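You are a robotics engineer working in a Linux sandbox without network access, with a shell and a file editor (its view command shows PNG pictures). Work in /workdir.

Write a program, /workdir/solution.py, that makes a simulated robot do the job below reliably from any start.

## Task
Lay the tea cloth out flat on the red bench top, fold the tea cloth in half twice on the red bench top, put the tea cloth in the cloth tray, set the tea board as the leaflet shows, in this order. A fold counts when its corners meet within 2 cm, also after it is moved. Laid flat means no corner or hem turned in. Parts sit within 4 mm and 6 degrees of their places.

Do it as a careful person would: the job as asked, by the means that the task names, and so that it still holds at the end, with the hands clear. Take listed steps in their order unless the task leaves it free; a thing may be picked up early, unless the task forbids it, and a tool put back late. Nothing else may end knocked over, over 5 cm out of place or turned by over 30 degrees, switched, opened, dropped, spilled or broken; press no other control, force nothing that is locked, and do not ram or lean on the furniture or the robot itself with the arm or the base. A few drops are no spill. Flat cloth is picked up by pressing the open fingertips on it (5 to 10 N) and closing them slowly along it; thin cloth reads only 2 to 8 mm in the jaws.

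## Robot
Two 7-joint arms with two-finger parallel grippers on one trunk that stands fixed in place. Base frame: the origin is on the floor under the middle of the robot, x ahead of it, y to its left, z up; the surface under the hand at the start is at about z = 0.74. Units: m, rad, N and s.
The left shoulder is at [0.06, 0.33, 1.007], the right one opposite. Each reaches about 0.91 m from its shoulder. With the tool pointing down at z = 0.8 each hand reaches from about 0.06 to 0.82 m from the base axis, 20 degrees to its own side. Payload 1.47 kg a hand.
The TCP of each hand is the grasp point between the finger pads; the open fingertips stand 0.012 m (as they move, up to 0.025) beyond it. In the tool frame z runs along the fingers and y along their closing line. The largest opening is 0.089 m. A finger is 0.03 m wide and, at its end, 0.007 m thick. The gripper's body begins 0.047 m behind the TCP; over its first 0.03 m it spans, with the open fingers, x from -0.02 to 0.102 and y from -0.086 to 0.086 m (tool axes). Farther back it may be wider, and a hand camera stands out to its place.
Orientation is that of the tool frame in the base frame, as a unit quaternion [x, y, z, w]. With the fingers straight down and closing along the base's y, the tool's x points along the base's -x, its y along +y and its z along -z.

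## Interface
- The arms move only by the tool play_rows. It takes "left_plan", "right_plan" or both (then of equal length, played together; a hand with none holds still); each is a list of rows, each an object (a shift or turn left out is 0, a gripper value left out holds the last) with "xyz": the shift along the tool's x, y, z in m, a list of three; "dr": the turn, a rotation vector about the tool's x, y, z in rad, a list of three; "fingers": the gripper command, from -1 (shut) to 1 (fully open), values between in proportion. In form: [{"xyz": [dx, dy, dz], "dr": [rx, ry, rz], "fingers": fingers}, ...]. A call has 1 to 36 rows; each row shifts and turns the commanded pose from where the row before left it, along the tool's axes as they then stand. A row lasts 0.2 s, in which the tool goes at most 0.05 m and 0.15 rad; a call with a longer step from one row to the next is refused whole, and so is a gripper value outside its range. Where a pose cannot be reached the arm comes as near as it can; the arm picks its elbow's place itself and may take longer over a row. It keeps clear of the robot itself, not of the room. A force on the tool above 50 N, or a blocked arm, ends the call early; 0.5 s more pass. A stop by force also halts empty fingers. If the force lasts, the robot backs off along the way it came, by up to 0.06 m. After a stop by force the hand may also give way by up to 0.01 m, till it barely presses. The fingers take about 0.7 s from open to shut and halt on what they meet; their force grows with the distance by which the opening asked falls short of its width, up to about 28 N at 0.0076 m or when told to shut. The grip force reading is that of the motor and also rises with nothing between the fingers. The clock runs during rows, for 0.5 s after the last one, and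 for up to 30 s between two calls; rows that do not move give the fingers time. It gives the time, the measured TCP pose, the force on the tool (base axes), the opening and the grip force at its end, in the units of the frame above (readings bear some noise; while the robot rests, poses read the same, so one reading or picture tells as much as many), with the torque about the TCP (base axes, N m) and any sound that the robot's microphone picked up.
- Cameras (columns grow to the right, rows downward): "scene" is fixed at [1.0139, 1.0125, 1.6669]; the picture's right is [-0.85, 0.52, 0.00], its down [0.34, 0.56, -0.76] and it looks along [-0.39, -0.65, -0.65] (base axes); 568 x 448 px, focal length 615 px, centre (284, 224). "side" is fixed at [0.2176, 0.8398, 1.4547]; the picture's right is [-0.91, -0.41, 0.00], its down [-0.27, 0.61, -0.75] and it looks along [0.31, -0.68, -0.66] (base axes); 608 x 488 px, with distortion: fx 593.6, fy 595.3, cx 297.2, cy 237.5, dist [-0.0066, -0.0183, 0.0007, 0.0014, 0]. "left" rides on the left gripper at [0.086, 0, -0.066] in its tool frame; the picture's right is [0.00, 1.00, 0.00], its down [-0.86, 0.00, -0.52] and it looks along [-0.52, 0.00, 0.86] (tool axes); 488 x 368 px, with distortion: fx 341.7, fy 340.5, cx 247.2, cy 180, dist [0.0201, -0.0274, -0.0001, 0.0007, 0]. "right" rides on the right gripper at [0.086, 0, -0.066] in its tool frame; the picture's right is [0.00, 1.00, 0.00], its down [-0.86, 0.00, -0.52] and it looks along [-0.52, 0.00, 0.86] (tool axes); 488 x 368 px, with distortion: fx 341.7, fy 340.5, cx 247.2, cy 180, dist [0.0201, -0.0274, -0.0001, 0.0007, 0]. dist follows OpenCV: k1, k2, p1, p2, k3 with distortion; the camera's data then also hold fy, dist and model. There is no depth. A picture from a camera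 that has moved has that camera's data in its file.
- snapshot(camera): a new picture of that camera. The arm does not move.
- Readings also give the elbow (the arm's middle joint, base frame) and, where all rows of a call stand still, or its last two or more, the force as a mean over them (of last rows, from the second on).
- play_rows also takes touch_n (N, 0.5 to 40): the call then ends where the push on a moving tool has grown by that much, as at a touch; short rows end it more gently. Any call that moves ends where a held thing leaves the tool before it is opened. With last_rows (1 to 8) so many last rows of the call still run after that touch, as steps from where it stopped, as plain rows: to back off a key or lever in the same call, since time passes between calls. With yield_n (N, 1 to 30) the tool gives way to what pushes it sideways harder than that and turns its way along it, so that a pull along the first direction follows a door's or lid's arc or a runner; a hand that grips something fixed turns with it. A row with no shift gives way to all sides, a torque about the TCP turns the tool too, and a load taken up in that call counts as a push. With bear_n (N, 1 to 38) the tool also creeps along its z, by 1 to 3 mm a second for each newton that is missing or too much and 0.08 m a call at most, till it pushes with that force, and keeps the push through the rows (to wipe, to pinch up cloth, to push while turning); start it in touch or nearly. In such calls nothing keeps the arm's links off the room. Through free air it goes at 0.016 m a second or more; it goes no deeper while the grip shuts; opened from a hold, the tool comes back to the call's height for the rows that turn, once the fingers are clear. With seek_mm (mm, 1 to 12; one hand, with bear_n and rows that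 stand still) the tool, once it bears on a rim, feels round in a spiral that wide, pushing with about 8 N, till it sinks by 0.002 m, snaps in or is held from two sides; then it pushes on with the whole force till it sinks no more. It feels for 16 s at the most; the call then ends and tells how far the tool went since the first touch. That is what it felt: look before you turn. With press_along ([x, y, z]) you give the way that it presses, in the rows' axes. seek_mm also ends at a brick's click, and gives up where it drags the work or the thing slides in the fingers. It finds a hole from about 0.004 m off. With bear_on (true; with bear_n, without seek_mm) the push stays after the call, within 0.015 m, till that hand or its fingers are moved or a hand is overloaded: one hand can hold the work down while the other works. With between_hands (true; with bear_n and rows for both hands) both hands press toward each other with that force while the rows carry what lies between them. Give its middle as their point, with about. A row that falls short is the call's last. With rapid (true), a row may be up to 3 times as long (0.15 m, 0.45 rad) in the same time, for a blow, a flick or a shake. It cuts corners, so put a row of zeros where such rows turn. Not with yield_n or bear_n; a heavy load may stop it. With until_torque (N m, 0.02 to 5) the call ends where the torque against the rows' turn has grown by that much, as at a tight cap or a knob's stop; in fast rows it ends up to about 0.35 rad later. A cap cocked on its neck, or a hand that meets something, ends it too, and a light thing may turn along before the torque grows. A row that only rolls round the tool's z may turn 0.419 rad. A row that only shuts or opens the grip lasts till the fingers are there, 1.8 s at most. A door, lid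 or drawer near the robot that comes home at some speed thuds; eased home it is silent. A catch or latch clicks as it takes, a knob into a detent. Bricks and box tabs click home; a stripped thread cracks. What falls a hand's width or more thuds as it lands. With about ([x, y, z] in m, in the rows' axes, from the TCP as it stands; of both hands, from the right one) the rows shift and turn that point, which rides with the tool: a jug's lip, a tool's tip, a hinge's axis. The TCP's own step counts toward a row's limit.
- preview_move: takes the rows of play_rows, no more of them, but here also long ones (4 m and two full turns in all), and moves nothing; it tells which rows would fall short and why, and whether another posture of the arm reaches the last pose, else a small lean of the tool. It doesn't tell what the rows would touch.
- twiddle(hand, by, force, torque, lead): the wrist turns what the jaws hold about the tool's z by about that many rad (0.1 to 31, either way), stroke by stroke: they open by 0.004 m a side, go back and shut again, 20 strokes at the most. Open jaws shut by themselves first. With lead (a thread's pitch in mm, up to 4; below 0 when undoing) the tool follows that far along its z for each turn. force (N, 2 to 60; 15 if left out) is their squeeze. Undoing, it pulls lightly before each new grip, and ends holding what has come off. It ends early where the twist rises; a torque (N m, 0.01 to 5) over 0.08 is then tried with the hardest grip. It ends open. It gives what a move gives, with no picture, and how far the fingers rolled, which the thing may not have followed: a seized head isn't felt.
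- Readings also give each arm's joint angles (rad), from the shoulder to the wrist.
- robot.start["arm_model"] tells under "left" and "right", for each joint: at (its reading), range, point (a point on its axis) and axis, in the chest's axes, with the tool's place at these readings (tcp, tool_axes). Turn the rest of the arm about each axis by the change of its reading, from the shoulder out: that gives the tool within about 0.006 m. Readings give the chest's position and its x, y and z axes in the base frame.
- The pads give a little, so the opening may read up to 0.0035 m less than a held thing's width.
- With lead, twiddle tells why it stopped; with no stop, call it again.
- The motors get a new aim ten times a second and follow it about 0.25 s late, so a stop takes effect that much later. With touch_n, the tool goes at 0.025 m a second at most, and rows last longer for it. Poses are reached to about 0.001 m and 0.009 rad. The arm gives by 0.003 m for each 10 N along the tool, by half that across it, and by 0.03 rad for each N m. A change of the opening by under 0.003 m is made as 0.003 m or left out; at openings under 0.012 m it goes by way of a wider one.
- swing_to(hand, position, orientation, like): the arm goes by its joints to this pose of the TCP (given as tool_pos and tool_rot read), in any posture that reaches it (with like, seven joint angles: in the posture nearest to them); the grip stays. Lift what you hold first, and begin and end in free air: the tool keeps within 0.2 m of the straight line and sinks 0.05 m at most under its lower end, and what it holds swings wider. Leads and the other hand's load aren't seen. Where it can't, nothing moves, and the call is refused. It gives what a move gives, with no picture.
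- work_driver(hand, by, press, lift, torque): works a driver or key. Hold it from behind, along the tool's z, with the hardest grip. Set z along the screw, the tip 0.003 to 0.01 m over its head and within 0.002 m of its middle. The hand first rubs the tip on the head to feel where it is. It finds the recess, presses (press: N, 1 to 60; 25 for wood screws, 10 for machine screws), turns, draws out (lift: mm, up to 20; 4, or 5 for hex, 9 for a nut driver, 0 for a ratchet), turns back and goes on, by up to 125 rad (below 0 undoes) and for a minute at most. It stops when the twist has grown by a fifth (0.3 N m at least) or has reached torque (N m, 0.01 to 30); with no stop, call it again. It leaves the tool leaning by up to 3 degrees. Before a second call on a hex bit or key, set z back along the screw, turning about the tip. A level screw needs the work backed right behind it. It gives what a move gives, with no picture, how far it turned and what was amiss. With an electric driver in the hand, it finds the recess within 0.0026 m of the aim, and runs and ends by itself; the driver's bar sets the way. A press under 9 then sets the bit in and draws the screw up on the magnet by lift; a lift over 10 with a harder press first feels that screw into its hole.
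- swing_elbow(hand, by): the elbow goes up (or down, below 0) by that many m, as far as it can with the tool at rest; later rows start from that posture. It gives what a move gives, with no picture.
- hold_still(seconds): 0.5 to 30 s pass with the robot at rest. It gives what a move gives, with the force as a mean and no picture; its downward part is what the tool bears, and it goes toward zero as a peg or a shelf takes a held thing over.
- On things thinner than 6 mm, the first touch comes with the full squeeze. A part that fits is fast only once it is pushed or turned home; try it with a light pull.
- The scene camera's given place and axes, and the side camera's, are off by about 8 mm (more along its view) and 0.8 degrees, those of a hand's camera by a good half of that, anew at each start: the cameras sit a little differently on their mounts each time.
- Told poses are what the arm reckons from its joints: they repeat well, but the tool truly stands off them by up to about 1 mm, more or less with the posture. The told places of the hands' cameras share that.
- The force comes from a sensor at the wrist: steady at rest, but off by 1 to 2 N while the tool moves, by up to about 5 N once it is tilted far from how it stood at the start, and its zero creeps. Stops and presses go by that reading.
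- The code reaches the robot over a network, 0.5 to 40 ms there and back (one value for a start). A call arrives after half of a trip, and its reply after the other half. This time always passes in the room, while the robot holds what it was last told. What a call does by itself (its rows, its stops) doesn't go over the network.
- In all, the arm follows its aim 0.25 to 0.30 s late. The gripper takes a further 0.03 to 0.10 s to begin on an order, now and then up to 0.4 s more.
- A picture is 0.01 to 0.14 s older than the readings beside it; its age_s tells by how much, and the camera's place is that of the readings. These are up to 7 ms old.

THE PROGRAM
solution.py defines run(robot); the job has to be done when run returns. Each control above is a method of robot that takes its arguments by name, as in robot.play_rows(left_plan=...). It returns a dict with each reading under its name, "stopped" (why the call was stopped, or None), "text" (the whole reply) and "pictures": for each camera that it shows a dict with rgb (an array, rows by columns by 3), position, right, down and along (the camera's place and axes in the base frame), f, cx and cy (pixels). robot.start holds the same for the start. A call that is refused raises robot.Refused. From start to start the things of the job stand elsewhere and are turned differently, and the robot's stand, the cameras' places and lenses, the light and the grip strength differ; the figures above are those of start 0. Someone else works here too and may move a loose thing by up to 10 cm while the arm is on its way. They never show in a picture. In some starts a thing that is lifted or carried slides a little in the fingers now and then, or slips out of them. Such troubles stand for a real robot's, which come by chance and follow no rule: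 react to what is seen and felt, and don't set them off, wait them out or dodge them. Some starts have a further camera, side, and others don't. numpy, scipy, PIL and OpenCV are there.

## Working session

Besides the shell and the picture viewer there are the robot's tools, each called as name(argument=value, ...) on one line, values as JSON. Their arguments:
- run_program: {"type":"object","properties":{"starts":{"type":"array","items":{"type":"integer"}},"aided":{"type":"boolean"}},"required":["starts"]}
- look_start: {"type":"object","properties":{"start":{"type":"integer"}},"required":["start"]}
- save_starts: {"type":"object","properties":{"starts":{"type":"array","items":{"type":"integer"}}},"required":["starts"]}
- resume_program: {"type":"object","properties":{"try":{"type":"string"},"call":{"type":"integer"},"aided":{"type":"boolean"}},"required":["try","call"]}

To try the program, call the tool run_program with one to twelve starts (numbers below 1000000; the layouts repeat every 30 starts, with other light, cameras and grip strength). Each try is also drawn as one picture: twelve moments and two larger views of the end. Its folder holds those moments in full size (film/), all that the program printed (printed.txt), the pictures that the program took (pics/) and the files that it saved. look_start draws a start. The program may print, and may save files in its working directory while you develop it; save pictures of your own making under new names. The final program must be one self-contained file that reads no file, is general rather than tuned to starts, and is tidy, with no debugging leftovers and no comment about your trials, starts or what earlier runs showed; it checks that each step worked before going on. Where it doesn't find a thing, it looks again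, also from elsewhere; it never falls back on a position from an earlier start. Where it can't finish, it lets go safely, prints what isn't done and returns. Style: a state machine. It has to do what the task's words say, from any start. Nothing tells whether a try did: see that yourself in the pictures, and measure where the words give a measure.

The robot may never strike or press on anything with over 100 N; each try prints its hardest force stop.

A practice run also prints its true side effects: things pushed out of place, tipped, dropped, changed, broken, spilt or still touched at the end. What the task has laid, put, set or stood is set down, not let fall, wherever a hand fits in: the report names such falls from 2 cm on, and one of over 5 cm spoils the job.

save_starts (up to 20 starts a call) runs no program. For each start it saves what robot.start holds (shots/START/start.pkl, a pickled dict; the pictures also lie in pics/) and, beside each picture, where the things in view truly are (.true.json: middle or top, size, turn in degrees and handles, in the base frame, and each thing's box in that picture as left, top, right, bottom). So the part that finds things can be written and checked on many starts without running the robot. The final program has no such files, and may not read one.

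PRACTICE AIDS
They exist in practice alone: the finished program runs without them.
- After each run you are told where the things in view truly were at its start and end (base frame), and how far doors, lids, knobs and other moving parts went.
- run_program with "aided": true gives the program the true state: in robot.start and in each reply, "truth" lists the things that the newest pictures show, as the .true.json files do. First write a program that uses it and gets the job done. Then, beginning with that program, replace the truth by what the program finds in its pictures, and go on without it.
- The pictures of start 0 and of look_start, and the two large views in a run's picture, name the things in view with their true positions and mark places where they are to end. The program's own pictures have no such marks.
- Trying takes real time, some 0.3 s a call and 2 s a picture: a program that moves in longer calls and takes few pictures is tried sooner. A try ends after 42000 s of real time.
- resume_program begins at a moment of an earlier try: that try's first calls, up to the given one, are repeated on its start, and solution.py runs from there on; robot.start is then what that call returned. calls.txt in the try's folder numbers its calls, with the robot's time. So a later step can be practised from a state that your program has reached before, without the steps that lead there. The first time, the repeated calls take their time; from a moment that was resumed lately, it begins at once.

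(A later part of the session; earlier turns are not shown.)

```bash
cd /workdir; sed -n 420,830p dev/m_cloth.py
```

```text
        self.lift_off([hand])

    def stretch(self, most):
        arms = self.arms
        apart = arms.tip("left") - arms.tip("right")
        arms.move({hand: arms.pose(hand) + np.r_[SIDE[hand] * unit(apart) * (most - norm(apart)) / 2, 0, 0, 0] for hand in HANDS},
                  step=0.005, touch_n=1.5)
        dbg(log, "stretch", norm(apart), norm(arms.tip("left") - arms.tip("right")))
        return norm(arms.tip("left") - arms.tip("right"))

    def lay_pair(self, trail):
        """Lifts the hem that both hands hold, squares it to the robot and lays it down, trailing to +x or -x.
        Trailing to -x, the bench's edge scrapes out what is turned under."""
        arms, zone = self.arms, self.bench.zone
        apart = (arms.tip("left") - arms.tip("right"))[:2]
        middle = (arms.tip("left") + arms.tip("right"))[:2] / 2
        turn, most = wrap(PI / 2 - angle_of(apart)), norm(apart) + 0.03
        yaws = {hand: arms.pose(hand)[3] for hand in HANDS}

        def both(centre, high, span, done, lean):
            line, homeward = heading(angle_of(apart) + done * turn), np.interp(centre[0], [0.15, 0.33], [0.8, 0]) * (high > 0.15)
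            return {hand: tips_at(hand, centre + SIDE[hand] * line * span / 2, high, yaws[hand] + done * turn,
                                  splay(hand, line) - SIDE[hand] * lean * line - [homeward, 0]) for hand in HANDS}

        def follow(stages, step):
            arms.move({hand: [stage[hand] for stage in stages] for hand in HANDS}, step=step)

        def crowding(end):
            places = [end + [0, SIDE[hand] * (most + 0.06) / 2] for hand in HANDS]
            return max(0.025 - self.bench.surroundings(places)[0].min(), 0)

        x = max(zone[0] - trail * (CLOTH_SIDE / 2 - HEM_INSET), 0.28)
        end = min((np.array([x, zone[1] + shift]) for shift in (0, 0.02, -0.02, 0.04, -0.04, 0.06, -0.06)), key=crowding)
        room = self.bench.far - 0.03 - end[0] if trail > 0 else end[0] - 0.2
        track = lay_track(0.285, np.clip(room - 0.31, 0.01, 0.05))
        if trail < 0 and end[0] - self.bench.near < 0.42:
            track = scrape_track(end[0] - self.bench.near)
        start, top = end + [trail * track[0][0], 0], track[0][1] + 0.02
        span = min(norm(apart) - 0.005, 0.29)
        lifted = middle + 0.6 * (zone - middle)
        follow([both(middle, 0.08, span, 0, 0.1), both(lifted, top, span, 0, 0.2)]
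               + [both(lifted + done * (start - lifted), top, span, done, 0.2) for done in (0.25, 0.5, 0.75, 1)], 0.035)
        span = self.stretch(most) - 0.004
        follow([both(end + [trail * far, 0], high, span, 1, 0.2 * min(high / 0.1, 1)) for far, high in track[:-1]]
               + [both(end, 0.028, span, 1, 0), both(end, 0.006, span - 0.03, 1, 0)], 0.03)

    def drag(self, ways, width):
        """Presses each hand on the cloth at the first of its poses, and takes it through the others."""
        arms = self.arms
        arms.move({hand: [way[0] + [0, 0, z, 0, 0, 0] for z in (0.14, 0.05)] for hand, way in ways.items()}, width=width)
        for hand in ways:
            arms.shift([hand], [0, 0, -0.063], step=0.005, touch_n=3)
        dbg(st, arms, "pressed", list(ways))
        if max(arms.tip(hand)[2] for hand in ways) > BENCH_Z + 0.025:
            raise Trouble("something hard lies under the cloth")
        arms.move({hand: way + np.array([0, 0, arms.pose(hand)[2] - way[0][2], 0, 0, 0]) for hand, way in ways.items()}, step=0.015, bear_n=5)
        dbg(st, arms, "drawn", list(ways))
        self.lift_off(list(ways))

    def slide_way(self, sight, points, way, most):
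        """The poses, by hand, for sliding the cloth by the foremost of some points as far as there is room, and how far that is."""
        offsets = points - sight.centre
        place = points[np.argmax(offsets @ way - 0.7 * abs(offsets @ across(way)))]
        runs = np.linspace(0, max(most, 0), int(abs(most) / 0.02) + 2)
        outlines = sight.edge[::8] + runs[:, None, None] * way
        room = np.minimum(self.bench.surroundings(outlines)[0].min(-1), self.bench.inset(outlines))
        free = (room > np.minimum(room[0] - 0.002, 0.008)).all(1)
        options = []
        for hand, turn in product(HANDS, (0, 0.8, -0.8, 1.5, -1.5)):
            places = place + runs[:, None] * way
            poses = np.array([tips_at(hand, at, 0.003, easy_yaw(hand, places.mean(0)) + turn) for at in places])
            gaps = self.bench.gaps(poses, 0.03)
            count = max(np.argmin(np.r_[free & (gaps > 0.007) & (abs(reach(hand, places) - 0.505) < 0.225), False]), 1)
            options.append((runs[count - 1] + min(gaps[:count].min(), 0.02) - 0.05 * abs(reach(hand, places).mean() - 0.47) - 0.003 * abs(turn),
                            {hand: poses[:count]}, runs[count - 1]))
        return max(options, key=lambda option: option[0])[1:]

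    def slide_heap(self, sight, place):
        """Slides the cloth as it lies to a place. Returns whether the way was free."""
        by = place - sight.centre
        ways, run = self.slide_way(sight, sight.core, unit(by), norm(by))
        dbg(log, "slide", by, run)
        if run > 0.03:
            self.drag(ways, 0.03)
        return run > 0.03

    def shift_heap(self, sight):
        """Slides the cloth away from what stands by it, or else lifts it away."""
        bench = self.bench
        options = [(way, *self.slide_way(sight, sight.core, way, 0.16)) for way in FAN[::2]]
        _, ways, run = max(options, key=lambda option: 2 * option[2] - norm(sight.centre + option[2] * option[0] - bench.zone))
        dbg(log, "shift", run)
        if run > 0.07:
            self.drag(ways, 0.03)
            return
        places = bench.zone + np.mgrid[-0.1:0.11:0.02, -0.2:0.21:0.02].reshape(2, -1).T
        room = np.min([bench.surroundings(places)[0].min(-1), bench.inset(places), norm(places - sight.centre)], axis=0)
        self.put_down(self.take_up(sight, 0), places[np.argmax(room)], 0)

    def tow(self, sight, tried):
        """Slides the cloth away from a blunt corner or a short side, so that what is turned under rolls out.
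        It favours ways that were not tried lately, and returns the one it took, or None."""
        middle = sight.quad.mean(0)
        blunt = np.clip((sight.cuts - 0.006) / 0.012, 0, 1.5)
        short = np.clip((CLOTH_SIDE - norm(sight.middles - np.roll(sight.middles, 2, 0))) / 0.02, 0, 1.5)
        options = []
        for start, need in zip([*sight.quad, *sight.middles], [*blunt, *(short + 0.4 * (blunt + np.roll(blunt, 1)))]):
            way, off = unit(middle - start), sight.centre - self.bench.zone
            ways, run = self.slide_way(sight, sight.inner, way, np.sqrt(max(TOW_RANGE ** 2 - (off @ across(way)) ** 2, 0)) - off @ way)
            if run > 0.05:
                options.append(((need + 0.4) * min(run, 0.11) / (1 + 3 * sum(max(way @ old - 0.5, 0) * 2 for old in tried)), way, ways, run))
        if not options:
            return None
        _, way, ways, run = max(options, key=lambda option: option[0])
        dbg(log, "tow", way, run, list(ways), "blunt", blunt, "short", short)
        self.drag(ways, 0.03)
        return way

    def pair_ways(self, tracks):
        """The cost and each hand's poses for pressing on the cloth along its track, turning with the line between the hands."""
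        def way(hand, offset):
            poses = []
            for at, line in zip(tracks[hand], tracks[OTHER[hand]] - tracks[hand]):
                yaw, lean = angle_of(line) + offset, np.interp(norm(line), [0.1, 0.14, 0.17, 0.26], [0.45, 0.3, 0.3, 0.01]) * unit(line)
                lean = tips_at(hand, at, 0, yaw, lean + 0.6 * splay(hand, unit(line)))[4:]
                poses.append(tips_at(hand, at + 0.027 * lean, 0.003, yaw, lean))
            twists = np.unwrap([twist(hand, pose, pose[3]) for pose in poses])
            return (0.3 * abs(offset) + 10 * max(abs(twists).max() - 2.6, 0) + 5 * max(norm(poses[0][4:]) - 0.5, 0)
                    + 1000 * max(0.012 - self.bench.gaps(poses, 0.014).min(), 0)), np.array(poses)

        options = []
        for pair in product(*[sorted((way(hand, offset) for offset in np.linspace(-2, 2, 9)), key=lambda option: option[0])[:4] for hand in HANDS]):
            costs, ways = zip(*pair)
            gap = min(arm_gap(dict(zip(HANDS, poses))) for poses in zip(*ways))
            options.append((sum(costs) + 300 * max(-gap, 0), dict(zip(HANDS, ways))))
        return min(options, key=lambda option: option[0])

    def draw_ways(self, leader, corner, spot, body):
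        """The cost and the poses for drawing a hem straight and square to the robot, with one hand at its corner.
        The other follows at a spot of the hem as far as there is room, so that what is rolled under behind it comes out."""
        bench, outward = self.bench, np.array([0, SIDE[leader]])
        turn = wrap(angle_of(outward) - angle_of(corner - spot))
        front = across(outward) * np.sign(across(corner - spot) @ (spot - body))
        wanted = spot + 0.07 * outward + front * max((corner - spot) @ front, -0.015)
        shares = np.linspace(0, 1, 7)
        spans = np.maximum(np.interp(shares, [0, 0.4, 1], [0, 0.19, 0.22]), norm(corner - spot))
        ends = bench.zone + np.mgrid[-0.11:0.12:0.02, -0.2:0.21:0.02].reshape(2, -1).T
        ahead = ends + (spans[-1] + 0.03) * outward
        free = (bench.surroundings(ahead)[0].min(1) > 0.04) & (bench.inset(ahead) > 0) & ((ahead - bench.zone) @ outward < 0.29)
        track = np.linspace(spot, ends[np.argmin(norm((ends - wanted) * [0.7, 1]) + ~free)], len(shares))
        lines = [span * turned(unit(corner - spot), share * turn) for share, span in zip(shares, spans)]
        cost, ways = self.pair_ways({OTHER[leader]: track, leader: track + lines})
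        return cost + 0.5 * abs(turn) + (front[0] < 0), ways

    def scrape_ways(self, sight, tuck, leader):
        """The cost and the poses for sliding a tuck out over the bench's edge and back, and how far that leaves the cloth turned.
        An edge of no depth is only turned to the front."""
        bench, side = self.bench, SIDE[leader]
        depth = min(np.clip(tuck.depth, 0.02, 0.07), np.ptp(sight.edge @ tuck.outward) - 0.21)
        offsets = sight.inner - sight.centre
        front = offsets[np.argmin(norm(sight.inner - tuck.at + (depth + 0.032) * tuck.outward))]
        aside = side * across(tuck.outward)
        back = offsets[np.argmin(offsets @ tuck.outward + 0.5 * abs(offsets @ aside - max(front @ aside, 0) - 0.03))]
        turn = side * PI / 2 + wrap(side * PI / 2 - angle_of(tuck.outward))
        square = turn - wrap(4 * (sight.weave + turn - 0.4 * side)) / 4 - 0.4 * side
        stages = np.linspace(np.r_[sight.centre, 0], np.r_[bench.zone, turn], int(abs(turn) / 0.3) + 2)
        if tuck.depth:
            out, home = [bench.near + 0.017 - turned(front, turn)[0], bench.zone[1], turn], bench.zone + [0.02 + depth / 2, 0]
            stages = np.vstack([stages, out, np.linspace(np.r_[home, turn], np.r_[home, square], 4)])
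        cost, ways = self.pair_ways({hand: np.array([stage[:2] + turned(offset, stage[2]) for stage in stages])
                                     for hand, offset in ((leader, front), (OTHER[leader], back))})
        return cost + 0.5 * abs(turn), ways, stages[-1, 2]

    def scrape(self, sight, tried):
        """Lets the bench's edge open what is turned under, or first turns it within reach. Returns the ways tried, as they face afterwards."""
        worst = sight.tucks(tried)[0]
        aside = across(worst.outward) * np.sign(worst.outward[1])
        for tuck in (worst, Tuck(sight.centre + aside * 0.15, aside, 0), Tuck(sight.centre - aside * 0.15, -aside, 0)):
            cost, ways, turn = min((self.scrape_ways(sight, tuck, leader) for leader in HANDS), key=lambda option: option[0])
            dbg(log, "scrape %.1f depth %.3f cost %.2f turn %.2f" % (angle_of(tuck.outward), tuck.depth, cost, turn))
            if cost < 6:
                self.drag(ways, 0.014)
                return [turned(way, turn) for way in tried + [tuck.outward] * (tuck is worst)]
        return tried + [worst.outward]

    def draw_hem(self, sight, skip):
        """Presses on both ends of a hem and draws it straight, skipping so many of the likelier ones. Returns whether it had room."""
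        pairs = sight.slack_hems()[:4]
        pairs = dbg(pick_pairs, self, sight, pairs, skip)
        for pair in pairs[skip:] + pairs[:skip]:
            cost, ways = min((self.draw_ways(leader, *pair, sight.centre) for leader in HANDS), key=lambda option: option[0])
            dbg(log, "draw cost %.2f" % cost)
            if cost < 5:
                self.drag(ways, 0.014)
                return True
        return False

    def lay_by(self, hem, trail):
        """How hard it is to pinch both ends of a hem and to square it to the robot, so that the cloth trails along x; and how."""
        ends = dict(zip(HANDS, hem[::trail]))
        apart = ends["left"][0] - ends["right"][0]
        turn, pleat = wrap(PI / 2 - angle_of(apart)), PLEAT if norm(apart) > 0.268 else SMALL_PLEAT
        grips = {}
        for hand, (at, way) in ends.items():
            place = at + 0.007 * way + trail * SIDE[hand] * HEM_INSET * across(way)
            grips[hand] = place, way, self.grip_yaw(hand, place, way, turn)
        strain = self.strain({hand: place + pleat * way for hand, (place, way, _) in grips.items()}, {hand: grips[hand][2] for hand in HANDS}, True)
        return 0.5 * abs(turn) + strain + 9 * (abs(turn) > 2.2), Lay(grips, pleat, trail, angle_of(across(hem[0][1])))

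    def hem_grips(self, sight, trails=(1, -1), trailed=()):
        """The ways to lay the cloth anew by a hem that both hands can take. On a cloth that is nearly flat,
        those come first that let its faults trail over the bench's edge, and sides that have not trailed yet."""
        found, sides = [], sight.straight_sides() if sight.open_share() > 0.75 else []
        for hem in sides or sight.whole_hems():
            inward, options = across(hem[0][1]), []
            for trail in trails:
                cost, lay = self.lay_by(hem, trail)
                if cost < 2.5 and sides:
                    tries = sum(heading(old.bearing) @ inward > 0.7 and old.trail <= trail for old in trailed)
                    fault = sight.blunt_towards(inward) + min(sight.short_towards(inward), not tries)
                    options.append((cost + 2 * (trail > 0) + 2 * tries - 300 * fault, lay))
                elif cost < 2.5:
                    options.append((cost + 3 * len(found), lay))
            if options:
                found.append(min(options, key=lambda option: option[0]))
        dbg(log, "hems", [(round(c, 1), round(l.bearing, 1), l.trail) for c, l in found])
        return [lay for _, lay in sorted(found, key=lambda option: option[0])]

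    def lay_anew(self, lay):
        """Takes the cloth by both ends of a hem and lays it out again. After a miss it gathers wide pleats."""
        pleat, self.missed = PLEAT if self.missed else lay.pleat, True
        self.pinch(lay.grips, pleat, splayed=True)
        self.missed = False
        self.lay_pair(lay.trail)
        self.unpinch(HANDS, pleat)
        self.retire(HANDS)

    def pull_apart(self, tips, cuts):
        """Holds the cloth down near the blunter of two opposite corners and draws out the other one."""
        arms = self.arms
        insets = 0.035 + np.minimum(2 * np.maximum(cuts - 0.005, 0), 0.12)
        insets[np.argmin(cuts)] += 0.008
        options = []
        for order in ((0, 1), (1, 0)):
            ends = dict(zip(HANDS, order))
            outward = {hand: unit(tips[end] - tips[1 - end]) for hand, end in ends.items()}
            places = {hand: tips[end] - insets[end] * outward[hand] for hand, end in ends.items()}
            yaws = {hand: self.grip_yaw(hand, places[hand], outward[hand]) for hand in HANDS}
            options.append((self.strain(places, yaws) - outward["left"][1], ends, outward, places, yaws))
        cost, ends, outward, places, yaws = min(options, key=lambda option: option[0])
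        if cost > 1.5:
            return
        arms.move({hand: [tips_at(hand, places[hand], z, yaws[hand]) for z in (0.1, 0.025)] for hand in HANDS}, width=0)
        for hand in HANDS:
            arms.shift([hand], [0, 0, -0.033], step=0.005, touch_n=2)
        drawer = next(hand for hand in HANDS if ends[hand] == np.argmin(cuts))
        pull = np.clip(0.426 - norm(tips[0] - tips[1]), 0.007, 0.06)
        count = int(pull / 0.006) + 1
        arms.nudge({hand: [np.zeros(3)] + [np.r_[outward[hand] * pull / count * (hand == drawer), 0]] * count for hand in HANDS}, bear_n=4)
        dbg(st, arms, "pulled %.3f" % pull)
        self.lift_off(HANDS)

    def smooth(self, sight):
        """Draws out both diagonals, the one with the blunter corner last."""
        for i in sorted((0, 1), key=lambda i: sight.cuts[i::2].max()):
            self.pull_apart(sight.tips[i::2], sight.cuts[i::2])


class Strip:
    """The once-folded cloth. Places on it are given from its right loose corner: along the hems, and back to the fold."""

    def __init__(self, corners):
        self.corners, self.along = corners, unit(corners[1] - corners[0])
        self.back = -across(self.along)

    def at(self, a, b):
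        return self.corners[0] + a * self.along + b * self.back

    def holding(self, a, b, high, lean):
        """The pose in which the right hand keeps the short side square, with its fingers leaning along the hems."""
        slanted = rotation(np.r_[0, 0, 0, angle_of(-self.back), -0.33 * self.back])
        return tips_at("right", self.at(a, b), high, *attitude(Rot.from_rotvec(np.r_[lean * self.back, 0]).as_matrix() @ slanted))


class Folder(Cloth):
    """Folds the flat cloth and puts it away."""

    def fold_first(self, sight):
        """Lifts the middle line at both hems and lays the halves down together, keeping hold of it.
        Returns where the loose corners should lie."""
        arms = self.arms
        ends = {hand: sight.middles[np.argmax(SIDE[hand] * sight.middles[:, 1])] for hand in HANDS}
        line = unit(ends["left"] - ends["right"])
        ends = {hand: ends[hand] - SIDE[hand] * 0.012 * line for hand in HANDS}
        way, todo = across(line), HANDS
        for aside in (0, 0.003, -0.003):
            self.pinch({hand: (ends[hand] + way * (aside - 0.0235), way, angle_of(-SIDE[hand] * line)) for hand in todo}, 0.04, 0, 0.01)
            todo = [hand for hand in todo if arms.width(hand) > 0.005]
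            if not todo:
                break
            self.unpinch(todo, 0.04, 0)
        else:
            raise Trouble("the middle line does not come up cleanly")
        half = np.array([0, norm(ends["left"] - ends["right"]) / 2])
        track = lay_track(0.137, np.clip(self.bench.fold[0] - 0.41, 0.03, 0.06))
        ways = {}
        for hand in HANDS:
            lay = [tips_at(hand, self.bench.fold + SIDE[hand] * half - [far, 0], max(high, 0.02), -SIDE[hand] * PI / 2,
                           [-0.8 * (1 - (high - 0.01) / track[0][1]), 0]) for far, high in track]
            ways[hand] = [tips_at(hand, arms.tip(hand), 0.19, arms.pose(hand)[3]), lay[0] + [0, 0, 0.03, 0, 0, 0], *lay]
        arms.move({hand: way[:3] for hand, way in ways.items()}, step=0.03)
        arms.wait(0.5)
        arms.move({hand: way[3:] for hand, way in ways.items()}, step=0.02)
        return self.bench.fold + np.array([[-0.129, -CLOTH_SIDE / 2], [-0.129, CLOTH_SIDE / 2]])

    def loose_corners(self, expected):
        """The loose corners at the right and the left end of the once-folded cloth."""
        corners = self.look("left", expected.mean(0) + [0.04, 0], 0.42).corners
        found = np.array([min([corner.at for corner in corners] + [place + 1], key=lambda at: norm(at - place)) for place in expected])
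        dbg(log, "loose", found, "off", (found - expected) * 1000)
        if norm(found - expected).max() > 0.04:
            raise Trouble("the first fold is not clean")
        return found

    def take_side(self, corners):
        """The left hand raises the fold, so that the right can take the short side by its faces."""
        arms = self.arms
        self.slip_off("left", 0.016, tips_at("left", arms.tip("left") + [0.02, 0, 0], 0.12, -PI / 2))
        strip = Strip(self.loose_corners(corners))
        along, back, at = strip.along, strip.back, strip.at

        def ridge(a, b, high, lean=0.4):
            return tips_at("left", at(a, b), high, angle_of(-along), -0.5 * along - lean * back)

        def side(a, high=0.026):
            return pose_at("right", above(at(a, 0.077), high), angle_of(-back) + 1.2, 1.1 * along, tip_length(SIDE_OPENING))

        arms.move({"left": ridge(0.117, 0.135, 0.14)}, width=0.045)
        arms.move({"right": tips_at("right", at(0.024, 0.107), 0.06, angle_of(along), -0.5 * back), "left": ridge(0.117, 0.135, 0.1)}, step=0.02)
        arms.move({"left": ridge(0.085, 0.11, 0.025)}, step=0.015)
        arms.grip(["left"], 0)
        dbg(st, arms, "ridge", ["left"])
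        if not self.holds("left"):
            raise Trouble("the fold was missed")
        self.slip_off("right", 0.016, tips_at("right", at(-0.05, 0.13), 0.13, angle_of(along) + 0.3, 0.3 * along - 0.2 * back), side(-0.04, 0.1))
        arms.move({"left": ridge(0.091, 0.09, 0.068)}, step=0.015)
        for depth in (0.036, 0.045):
            arms.move({"right": side(-0.035, 0.04)}, width=SIDE_OPENING)
            dbg(side_shot, arms, "right", "raised")
            arms.move({"right": [side(-0.015), side(depth)]}, step=0.01)
            dbg(side_shot, arms, "right", "in")
            arms.grip(["right"], 0)
            dbg(st, arms, "side", ["right"])
            dbg(side_shot, arms, "right", "shut")
            if 0.0018 < arms.width("right") < 0.005:
                break
            arms.grip(["right"], SIDE_OPENING)
            arms.move({"right": side(-0.015)}, step=0.01, rapid=False)
        else:
            raise Trouble("the short side was not taken whole")
        arms.move({"right": strip.holding(depth - 0.005, 0.055, 0.026, 0.7), "left": ridge(0.077, 0.122, 0.018, 0.6)}, step=0.01)
        self.slip_off("left", 0.02, ridge(0.177, 0.14, 0.15, 0))
        arms.shift(["right"], np.r_[-0.015 * along, 0], step=0.01)
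        return strip.corners

    def fold_second(self, corners):
        """Turns over the short side that the right hand holds. Returns the middle of the folded cloth."""
        arms, strip = self.arms, Strip(self.loose_corners(corners))
        chord, length = strip.back @ (arms.tip("right")[:2] - strip.corners[0]), norm(strip.corners[1] - strip.corners[0])
        dbg(log, "chord %.3f tip to far end %.3f length %.3f" % (chord, norm(arms.tip("right")[:2] - strip.corners[1] - chord * strip.back), length))
        dbg(side_shot, arms, "right", "flat")
        arms.park(["left"])
        end = length - CLOTH_SIDE + norm(arms.tip("right")[:2] - strip.at(length, chord)) - 0.002
        arms.move({"right": [strip.holding(end - to_go, chord + b, high, lean) for to_go, b, high, lean in FLAP_TRACK]}, step=0.02)
        dbg(scene_spread, arms, "held")
        self.slip_off("right", 0.02, tips_at("right", strip.at(end + 0.04, chord + 0.02), 0.11, angle_of(-strip.back)))
        self.retire(["right"])
        return strip.at(0.75 * length, CLOTH_SIDE / 4)

    def squeeze_edge(self, edge, way, yaw):
        """Takes all layers at an edge, with one finger on them and the other on the bench. Returns how far in it holds."""
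        arms = self.arms
        for depth in (0.043, 0.05, 0.038):
            width = depth + 0.008
            middle = edge + way * (depth - width / 2)
            arms.move({"left": [pose_at("left", above(middle, z), yaw, 0.1 * way, tip_length(width)) for z in (0.08, 0.035)]}, width=width)
            arms.shift(["left"], [0, 0, BENCH_Z - 0.008 - arms.tip("left")[2]], step=0.005, touch_n=3)
            self.inward["left"] = rotation(arms.pose("left")).T @ np.r_[way, 0]
            self.slide_jaws(["left"], np.r_[np.arange(width, 0.0125, -0.004), 0], 1, 7)
            dbg(st, arms, "shut", ["left"])
            arms.shift(["left"], [0, 0, 0.015], step=0.0075)
            dbg(st, arms, "edge", ["left"])
            if 0.0028 < arms.width("left") < 0.011:
                return depth
            self.unpinch(["left"], width, 1, 0.004)
        raise Trouble("the grip does not hold all layers")

    def stow(self, edge, places, yaws):
        """Takes the folded cloth by the edge of its first fold and draws it over the bench and the tray's rim."""
        arms = self.arms
        ways = np.c_[np.cos(yaws), np.sin(yaws)]
        arms.move({"left": tips_at("left", edge, 0.14, yaws[0] + PI / 2)})
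        depth = self.squeeze_edge(edge, -ways[0], yaws[0] + PI / 2)
        spots = places + ((arms.tip("left")[:2] - places[0]) @ ways[0]) * ways
        to_go = np.r_[np.cumsum(norm(np.diff(spots, axis=0))[::-1])[::-1], 0]
        heights = np.interp(to_go, [0, 0.03, 0.08, 0.2, 0.28], [0.016, 0.04, 0.06, 0.06, 0.02])
        leans = np.interp(heights, [0.016, 0.06], [-0.1, 0.6])[:, None] * ways
        poses = [tips_at("left", *stage) for stage in zip(spots, heights, yaws + PI / 2, leans)]
        arms.move({"left": poses[1:]}, step=0.02)
        dbg(st, arms, "in tray", ["left"])
        self.unpinch(["left"], depth + 0.004, 1, 0.009)
```

```bash
cd /workdir; cat dev/m_arm.py; cat dev/m_parts.py
```

```text
HOME = {"left": np.array([0.44, 0.45, 1.1, PI, 0, 0]), "right": np.array([0.5, -0.27, 1.1, PI, 0, 0])}


class Arms:
    """Moves both arms through lists of poses and keeps the last readings."""

    def __init__(self, robot):
        self.robot = robot
        self.last = robot.start
        self.mounts = {hand: np.zeros(6) for hand in HANDS}
        self.rest = {"left": pose_at("left", [0.42, 0.58, 1.08], PI), "right": pose_at("right", [0.5, -0.35, 1.08], PI)}

    def pose(self, hand):
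        yaw, lean = attitude(Rot.from_quat(self.last[hand + "_tool_rot"]).as_matrix())
        return np.r_[self.last[hand + "_tool_pos"], yaw, lean]

    def width(self, hand):
        return self.last[hand + "_width"]

    def tip(self, hand):
        pose = self.pose(hand)
        return pose[:3] + tip_length(self.width(hand)) * rotation(pose)[:, 2]

    def call(self, control, **arguments):
        try:
            self.last = control(**arguments)
        except self.robot.Refused as refusal:
            raise Trouble("a call was refused: %s" % refusal) from None
        return self.last["stopped"]

    def play(self, plans, **options):
        return self.call(self.robot.play_rows, **{hand + "_plan": rows for hand, rows in plans.items()}, **options)

    def rows(self, ways, step, turn):
        """Cuts ways into rows. Close to the bench, a hand sinks slowly, so that it meets nothing hard at speed."""
        tracks = {}
        for hand, way in ways.items():
            track = np.vstack([self.pose(hand), way])
            track[:, 3] = [easy_yaw(hand, p) + twist(hand, p, p[3]) for p in track]
            tracks[hand] = track
        stages = np.array(list(tracks.values()))
        legs = np.diff(stages, axis=1)
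        sinks = -legs[..., 2] * (stages[:, 1:, 2] < BENCH_Z + 0.07)
        counts = np.ceil(np.max([norm(legs[..., :3]) / step, norm(legs[..., 3:]) / turn, sinks / 0.01], axis=(0, 1)) + 1e-6).astype(int)
        plans = {}
        for hand, track in tracks.items():
            poses = np.vstack([track[:1]] + [np.linspace(track[i], track[i + 1], n + 1)[1:] for i, n in enumerate(counts)])
            turns = [rotation(p) for p in poses]
            plans[hand] = [{"xyz": (turns[i].T @ (poses[i + 1, :3] - poses[i, :3])).tolist(),
                            "dr": Rot.from_matrix(turns[i].T @ turns[i + 1]).as_rotvec().tolist()}
                           for i in range(len(poses) - 1)]
        return plans

    def move(self, ways, step=0.045, turn=0.13, width=None, **options):
        """Takes each hand through its poses. Returns why it stopped if options allow a stop."""
        ways = {hand: np.array([pose_at(hand, p[:3], p[3], p[4:]) for p in np.atleast_2d(way)]) for hand, way in ways.items()}
        if step <= 0.005:
            self.wait(0.5)
        plans = self.rows(ways, step, turn)
        if width is not None:
            for rows in plans.values():
                rows[0]["fingers"] = finger_command(width)
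        for first in range(0, len(next(iter(plans.values()))), 36):
            stopped = self.play({hand: rows[first:first + 36] for hand, rows in plans.items()}, **options)
            if stopped and options:
                return stopped
            if stopped:
                raise Trouble("a move was stopped: " + str(stopped))
        for hand, way in ways.items():
            if norm(self.pose(hand)[:3] - way[-1, :3]) > (0.04 if "bear_n" in options else 0.015):
                dbg(log, "SHORT", hand, way[-1], self.pose(hand), self.last[hand + "_joint angles"])
                raise Trouble("the %s hand fell short" % hand)
        return None

    def shift(self, hands, by, **options):
        return self.move({hand: self.pose(hand) + np.r_[by, 0, 0, 0] for hand in hands}, **options)

    def nudge(self, steps, **options):
        """Shifts each hand by its steps from where it was last told to be, as while it presses on something."""
        return self.play({hand: [{"xyz": (rotation(self.pose(hand)).T @ step).tolist()} for step in own]
                          for hand, own in steps.items()}, **options)

    def grip(self, hands, width):
        self.play({hand: [{"fingers": finger_command(width)}] for hand in hands})

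    def wait(self, seconds):
        self.call(self.robot.hold_still, seconds=seconds)

    def swing(self, hand, pose):
        """Goes to a pose by the joints, into the posture with the elbow up and the wrist untwisted."""
        bearing = easy_yaw(hand, pose) - PI
        like = [-SIDE[hand] * bearing, -0.3, 0, 2.0, 0, 1.4, 0]
        self.call(self.robot.swing_to, hand=hand, position=pose[:3].tolist(), like=like,
                  orientation=Rot.from_matrix(rotation(pose)).as_quat().tolist())

    def askew(self, hand):
        """Whether an elbow has wandered aside."""
        return abs(self.last[hand + "_joint angles"][2]) > 0.5 or self.last[hand + "_elbow"][2] < SHOULDER[hand][2] + 0.2

    def halfway(self, hand):
        """A pose on the way to the place of rest that keeps the wrist away from the shoulder."""
        pose = self.pose(hand)
        middle = (pose + self.rest[hand]) / 2
        middle[:2] += unit(middle[:2] - SHOULDER[hand][:2]) * max(0.44 - reach(hand, middle), 0)
        middle[3] = easy_yaw(hand, middle) + (twist(hand, pose, pose[3]) + twist(hand, self.rest[hand], PI)) / 2
        return middle

    def park(self, hands):
        """Takes hands that are in free air to their places of rest, and brings back their elbows.
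        The right elbow comes back first, as a wall may stand on its side."""
        ways = {hand: [self.halfway(hand), self.rest[hand]] for hand in hands
                if norm(self.pose(hand)[:3] - self.rest[hand][:3]) > 0.01 and not (hand == "right" and self.askew(hand))}
        if ways:
            self.move(ways)
        for hand in filter(self.askew, hands):
            dbg(log, "straighten", hand, np.array(self.last[hand + "_joint angles"][:3]), self.pose(hand)[:3])
            if hand == "right" and arm_gap({hand: HOME[hand], "left": self.pose("left")}) > 0.1:
                self.swing(hand, HOME[hand])
                self.move({hand: self.rest[hand]})
            else:
                self.swing(hand, self.rest[hand])

    def untangle(self):
        """Frees arms that have run into each other or to the end of a joint."""
        for hand in 2 * HANDS:
            with suppress(Trouble):
                self.shift([hand], [0, 0, 0.05], step=0.02, rapid=False)
            with suppress(Trouble):
                self.shift([hand], 0.1 * unit(HOME[hand][:3] - self.pose(hand)[:3]), step=0.02, rapid=False)
        for hand in 2 * HANDS:
            with suppress(Trouble):
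                self.swing(hand, HOME[hand])

    def view(self, hand, settle=0.5):
        self.wait(settle)
        self.shot = self.robot.snapshot(camera=hand)
        view = View(self.shot["pictures"][hand], self.width(hand), self.mounts[hand])
        view.hide(*arm_balls(OTHER[hand], self.pose(OTHER[hand]), np.array(self.last[OTHER[hand] + "_elbow"])))
        return view
# The place of a part on the board: its recess, the level of its foot, and that of the rim it passes.
Seat = namedtuple("Seat", "kind recess base rim")
SEATS = (Seat(POT, 0, 0.012, BOARD_TOP), Seat(STRAINER, 0, 0.0375, 0.074), Seat(LID, 0, 0.07, 0.0825),
         Seat(CADDY, 1, 0.012, BOARD_TOP), *(Seat(CUP, recess, 0.012, BOARD_TOP) for recess in (2, 3, 4, 5)))
LEANS = (0, 0.15, -0.15, 0.3, -0.3, 0.45, -0.45, 0.6)


def grip_pose(kind, at, base, yaw, lean):
    """The pose that holds an upright part. The hand leans about its closing line, away from the camera's side."""
    height = base + kind.grip + tip_length(kind.width) * np.cos(lean) + 0.013 * abs(np.sin(lean)) * (kind.height - kind.grip < 0.015)
    pose = np.r_[above(at, height), yaw, -lean * heading(yaw)]
    pose[:2] -= np.clip(height - base - kind.height + 0.004, 0, None) * np.tan(lean) * -heading(yaw)
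    return pose


def in_reach(hand, pose):
    return 0.18 < wrist_distance(hand, pose) < 0.636 and abs(twist(hand, pose, pose[3])) < 2.45


class Parts:
    """Moves the parts of the tea set."""

    def __init__(self, arms, bench):
        self.arms, self.bench = arms, bench

    def best_pose(self, hand, poses, width, skip):
        """The cost and the pose of the best of those poses that are in reach and have room."""
        other = {OTHER[hand]: self.arms.rest[OTHER[hand]]}
        poses = [pose for pose in poses if in_reach(hand, pose) and arm_gap({hand: pose, **other}) > 0.03]
        if not poses:
            return np.inf, None
        gaps = self.bench.gaps(poses, width, skip)
        strain = np.array([abs(twist(hand, pose, pose[3])) for pose in poses])
        costs = np.where(gaps > 0.001, 100 * np.maximum(0.018 - gaps, 0) + 0.05 * strain + np.maximum(strain - 2, 0), np.inf)
        return costs.min(), poses[np.argmin(costs)]

    def holding(self, hand, part, at, base, lean, play):
        """The best pose to hold a part at a place, with the jaws wider than it by some play."""
        poses = [grip_pose(part.kind, at, base, easy_yaw(hand, at) + turn, lean) for turn in np.linspace(-2.4, 2.4, 25)]
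        return self.best_pose(hand, poses, part.kind.width + play, [part])

    def plan(self, hand, part, at, base, play):
        """The cost, lean and both end poses of a carry."""
        best = (np.inf, 0, None, None)
        for lean in LEANS:
            if 2 * abs(lean) < best[0]:
                (first, start), (second, end) = (self.holding(hand, part, *place, lean, room)
                                                 for place, room in (((part.at, part.base), 0.02), ((at, base), play)))
                best = min(best, (first + second + 2 * abs(lean), lean, start, end), key=lambda option: option[0])
        return best

    def route(self, hand, end, shape, margin, floor, skip=(), lean=None):
        """The lowest short way to a pose that clears all things. With a lean, it keeps a part upright."""
        start = self.arms.pose(hand)
        ends = np.array([start, end])
        ends[:, 3] = [twist(hand, pose, pose[3]) for pose in ends]
        middle, length = ends[:, :2].mean(0), norm(ends[1, :2] - ends[0, :2])
        side = across(unit(ends[1, :2] - ends[0, :2]))
        share = np.linspace(0, 1, 4 + int(length / 0.015))[:, None]
        best = (np.inf, None)
        for bow in sorted(np.arange(-0.3, 0.31, 0.03), key=abs):
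            for skew in (1, 0.5, 2):
                poses = ends[0] + share * (ends[1] - ends[0])
                poses[:, :2] += bow * side * np.sin(PI * share ** skew)
                cost = norm(np.diff(poses[:, :2], axis=0)).sum()
                if cost >= best[0] or abs(bow) > length:
                    continue
                poses[:, 3] += [easy_yaw(hand, pose) for pose in poses]
                if lean is not None:
                    poses[:, 4:] = [-lean * heading(yaw) for yaw in poses[:, 3]]
                    poses[:, 2] = floor
                centres = placed(poses, shape)
                distances, heights = self.bench.surroundings(centres, skip)
                room = shape[:, 3:] + margin * (heights < 0.125)
                over = (shape[:, 3:] + max(margin, 0.01)) * np.sqrt(np.maximum(1 - (distances.clip(0) / room) ** 2, 0))
                lifts = np.where(distances < room, BENCH_Z + heights + over - centres[..., 2:], 0)
                lifts = ndimage.maximum_filter1d(lifts.max((1, 2)).clip(0), 3)
                poses[:, 2] += lifts
                cost += 15 * lifts.max() + 15 * lifts.mean() + 5 * np.maximum(0.33 - reach(hand, poses), 0).mean()
                cost += 2 * np.mean(self.bench.inset(poses) < 0.03) * (lean is not None)
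                if cost < best[0] and all(in_reach(hand, pose) for pose in poses[1:-1:2]):
                    best = (cost, poses)
        if best[1] is None:
            raise Trouble("the %s hand has no free way" % hand)
        return best[1]

    def retire(self, hand):
        arms = self.arms
        if norm(arms.pose(hand)[:3] - arms.rest[hand][:3]) > 0.03:
            arms.move({hand: [*self.route(hand, arms.rest[hand], hand_shape(OPEN), 0.02, 0)[2:-1:2], arms.rest[hand]]})
        arms.park([hand])

    def travel(self, hand, pose, width):
        """Takes an empty hand to a pose, with the other one out of the way."""
        self.retire(OTHER[hand])
        self.arms.move({hand: [*self.route(hand, pose, hand_shape(OPEN), 0.02, 0)[2:-1:2], pose]}, width=width)

    def inspect(self, hand, at, base, yaw):
        """Looks at a place from near by. Returns the parts that show."""
        options = [(abs(turn) + 10 * (distance - 0.2), view_pose(above(at, base + 0.04), distance, yaw + turn, 0.35, hand))
                   for distance in (0.2, 0.26, 0.34) for turn in np.arange(-2.4, 2.5, 0.6)]
        for _, pose in sorted(options, key=lambda option: option[0]):
            if in_reach(hand, pose) and self.bench.gaps([pose], OPEN)[0] > 0.03:
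                self.travel(hand, pose, OPEN)
                return find_parts(self.arms.view(hand), base)
        raise Trouble("the %s hand cannot look at a part" % hand)

    def locate(self, hand, part, yaw):
        """Finds the place of a part anew from near by, if need be from several sides."""
        for turn in (0, 1.2, -1.2, 0):
            seen = [other.at for other in self.inspect(hand, part.at, part.base, yaw + turn)
                    if other.kind is part.kind and norm(other.at - part.at) < 0.03]
            if seen:
                moved, part.at = norm(seen[0] - part.at), seen[0]
                if moved < 0.015:
                    return
        raise Trouble("the %s is not where it was" % part.kind.name)

    def take(self, hand, part, at, base, play):
        """Takes a part for a carry. Returns the lean and the pose at the carry's end."""
        arms, kind = self.arms, part.kind
        if arms.askew(hand):
            self.retire(hand)
        start = self.plan(hand, part, at, base, play)[2]
        self.locate(hand, part, easy_yaw(hand, part.at) if start is None else start[3])
        _, lean, start, end = self.plan(hand, part, at, base, play)
        if start is None:
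            raise Trouble("the %s cannot be taken" % kind.name)
        dbg(part_error, arms, part, "seen lean %.2f twists %.1f %.1f" % (lean, twist(hand, start, start[3]), twist(hand, end, end[3])))
        over = start + [0, 0, kind.height - kind.grip + 0.015, 0, 0, 0]
        self.travel(hand, over + [0, 0, 0.04, 0, 0, 0], kind.width + 0.02)
        if arms.move({hand: [over, start]}, step=0.005, touch_n=6):
            arms.shift([hand], [0, 0, 0.07], rapid=False)
            raise Trouble("the hand met something over the " + kind.name)
        arms.grip([hand], 0)
        if abs(arms.width(hand) - kind.width + 0.001) > 0.005:
            dbg(log, "width", arms.width(hand))
            self.let_go(hand, kind.width + 0.02)
            raise Trouble("the grip on the %s is not right" % kind.name)
        return lean, end

    def let_go(self, hand, width):
        self.arms.grip([hand], width)
        self.arms.shift([hand], [0, 0, 0.05], step=0.025, rapid=False)

    def carry(self, hand, part, lean, end, rim, skip=()):
        """Carries a part low over the bench till it hangs over the rim of its place."""
        arms, kind = self.arms, part.kind
        start = arms.pose(hand)
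        shape = hand_shape(kind.width)
        bottom = above(part.at, part.base + 0.004) - start[:3] + np.c_[(kind.radius - 0.004) * FAN[::4], np.zeros(8)]
        shape = np.vstack([shape, np.c_[bottom @ rotation(start), np.full(8, 0.004)]])
        floor = start[2] - part.base + 0.01
        margin = np.clip(self.bench.gaps([start, end], kind.width, [part, *skip]).min() - 0.004, 0.002, 0.01)
        poses = self.route(hand, end, shape, margin, floor, [part, *skip], lean)
        hover = np.r_[end[:2], floor + rim - 0.002, end[3:]]
        poses[-1, 2] = max(poses[-1, 2], hover[2])
        dbg(log, "   carry", len(poses), "top %.3f" % (poses[:, 2].max() - floor), "w", arms.width(hand), "lean", lean, "gap %.3f" % margin, poses[np.argmax(poses[:, 2])][:4], end[:4])
        arms.move({hand: [*poses, hover]}, step=0.02)

    def lower(self, hand, pose):
        """Lowers a part till it bears on something. Returns how far above the pose that is."""
        arms = self.arms
        for _ in range(2):
            arms.move({hand: np.r_[pose[:2], arms.pose(hand)[2] - 0.001, pose[3:]]}, step=0.005, touch_n=4)
        dbg(log, "   hover", (arms.pose(hand) - pose)[:2] * 1000)
        arms.move({hand: pose - [0, 0, 0.025, 0, 0, 0]}, step=0.003, touch_n=4)
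        return arms.pose(hand)[2] - pose[2]

    @contextmanager
    def holding_on(self, hand, kind):
        """Lets go of a part after a carry; if that went wrong, it is first lowered where it hangs."""
        try:
            yield
        except Trouble:
            dbg(log, "   CARRY FAILED", self.arms.width(hand), self.arms.pose(hand), self.arms.last["time"])
            if self.arms.width(hand) > kind.width - 0.008:
                self.arms.shift([hand], [0, 0, BENCH_Z + 0.02 - self.arms.pose(hand)[2]], step=0.004, touch_n=4)
            raise
        finally:
            self.let_go(hand, kind.width + 0.009)

    def relay(self, hand, part, at):
        """Stands a part at another place of the bench."""
        lean, end = self.take(hand, part, at, 0.0, 0.02)
        with self.holding_on(hand, part.kind):
            self.carry(hand, part, lean, end, 0.0)
            self.lower(hand, end)
        part.at, part.base = at, 0.0

    def seat(self, part, seat):
        """Sets a part into its place on the board, or else stands it back where it was."""
        arms, bench = self.arms, self.bench
        at = bench.place_of(seat)
        lean, end = self.take("left", part, at, seat.base, 0.008)
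        start = arms.pose("left")
        with self.holding_on("left", part.kind):
            self.carry("left", part, lean, end, seat.rim)
            short = self.lower("left", end)
            dbg(log, "   SEAT", part.kind.name, "dz %.4f" % short, (arms.pose("left")[:2] - end[:2]) * 1000)
            if short > 0.002:
                arms.play({"left": [{}] * 3}, bear_n=8, seek_mm=4, press_along=(rotation(end).T @ [0, 0, -1]).tolist())
                short = arms.pose("left")[2] - end[2]
                dbg(log, "   SEEK dz %.4f" % short, (arms.pose("left")[:2] - end[:2]) * 1000)
            if short > 0.002:
                arms.shift(["left"], [0, 0, seat.rim + 0.008 - seat.base], step=0.01)
                self.carry("left", Part(part.kind, at, seat.rim + 0.008), lean, start, 0.0, [part])
                self.lower("left", start)
        if not -0.007 < short <= 0.002:
            raise Trouble("the %s does not go into its place" % part.kind.name)
        part.at, part.base = at, seat.base
        bench.loose.remove(part)
        bench.seated[seat] = part

    def review_board(self):
        """Looks where the board is, whether the parts on it are in their places, and whether others stand on it."""
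        bench = self.bench
        self.travel("left", bench.board_pose(0.36), OPEN)
        view = self.arms.view("left")
        bench.take_board(fit_board([view], bench.board, self.arms.mounts["left"], False)[0])
        dbg(save_board, self, view)
        for recess in {seat.recess for seat in bench.seated}:
            seat = max((seat for seat in bench.seated if seat.recess == recess), key=lambda seat: seat.base)
            at = bench.place_of(seat)
            looks = chain([find_parts(view, seat.base)], (self.inspect("left", at, seat.base, easy_yaw("left", at) + turn) for turn in (0, 1.5, -1.5)))
            if not any(part.kind is seat.kind and norm(part.at - at) < 0.005 for parts in looks for part in parts):
                print("the %s is not in its place" % seat.kind.name)
                dbg(log, "NOT IN PLACE", seat.kind.name, seat.recess)
                del bench.seated[seat]
        return view

    def strays(self, view, seat):
        """The parts for a seat that stand on the board without having been set there."""
        bench = self.bench
        parts = [part for part in find_parts(view, seat.base) if norm(part.at - bench.place_of(seat)) < 0.008]
        parts += [part for part in find_parts(view, BOARD_TOP) if bench.board.distance(part.at) < 0
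                  and all(norm(part.at - other.at) > 0.025 for other in parts + list(bench.seated.values()))]
        return [part for part in parts if part.kind is seat.kind]

    def move_aside(self, part, cost):
        """Stands a part at the free place with the least cost, by the hand that does it best, if one can."""
        bench = self.bench
        places = MAP.points()[::4, ::4].reshape(-1, 2)
        places = places[bench.inset(places) > 0.05]
        distances, heights = bench.surroundings(places, [part])
        room = (distances - np.where(heights > 0.066, 0.05, 0)).min(-1)
        costs = np.where(room > 0.05, cost(places) + 5 * np.maximum(0.07 - room, 0), np.inf)
        best = (np.inf, None, None)
        for hand in HANDS:
            if any(np.isfinite(self.holding(hand, part, part.at, part.base, lean, 0.02)[0]) for lean in LEANS):
                own = np.where(abs(reach(hand, places) - 0.485) < 0.215, costs, np.inf)
                for index in np.argsort(own)[:120:8]:
                    if own[index] < best[0]:
                        effort = self.plan(hand, part, places[index], 0.0, 0.02)[0] + 20 * max(0.3 - reach(hand, part.at), 0)
                        best = min(best, (own[index] + effort, hand, places[index]), key=lambda option: option[0])
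                        if np.isfinite(effort):
                            break
        if best[1] is None:
            return False
        dbg(log, "relay", part.kind.name, best[1], part.at, best[2])
        self.relay(best[1], part, best[2])
        return True

    def bring_near(self, part, seat):
        """Stands a part elsewhere on the bench if it is on the board, where it may be tilted, or if the left
        hand cannot take it to its place. Returns whether it did."""
        if (not part.base and 0.28 < reach("left", part.at) < 0.7
                and np.isfinite(self.plan("left", part, self.bench.place_of(seat), seat.base, 0.008)[0])):
            return False
        if not self.move_aside(part, lambda places: norm(places - part.at) + 10 * np.maximum(abs(reach("left", places) - 0.48) - 0.14, 0)
                               + 10 * np.maximum(self.arms.rest["right"][1] + 0.33 - places[:, 1], 0) + (norm(places - part.at) < 0.05)):
            raise Trouble("the %s is out of reach" % part.kind.name)
        return True
```

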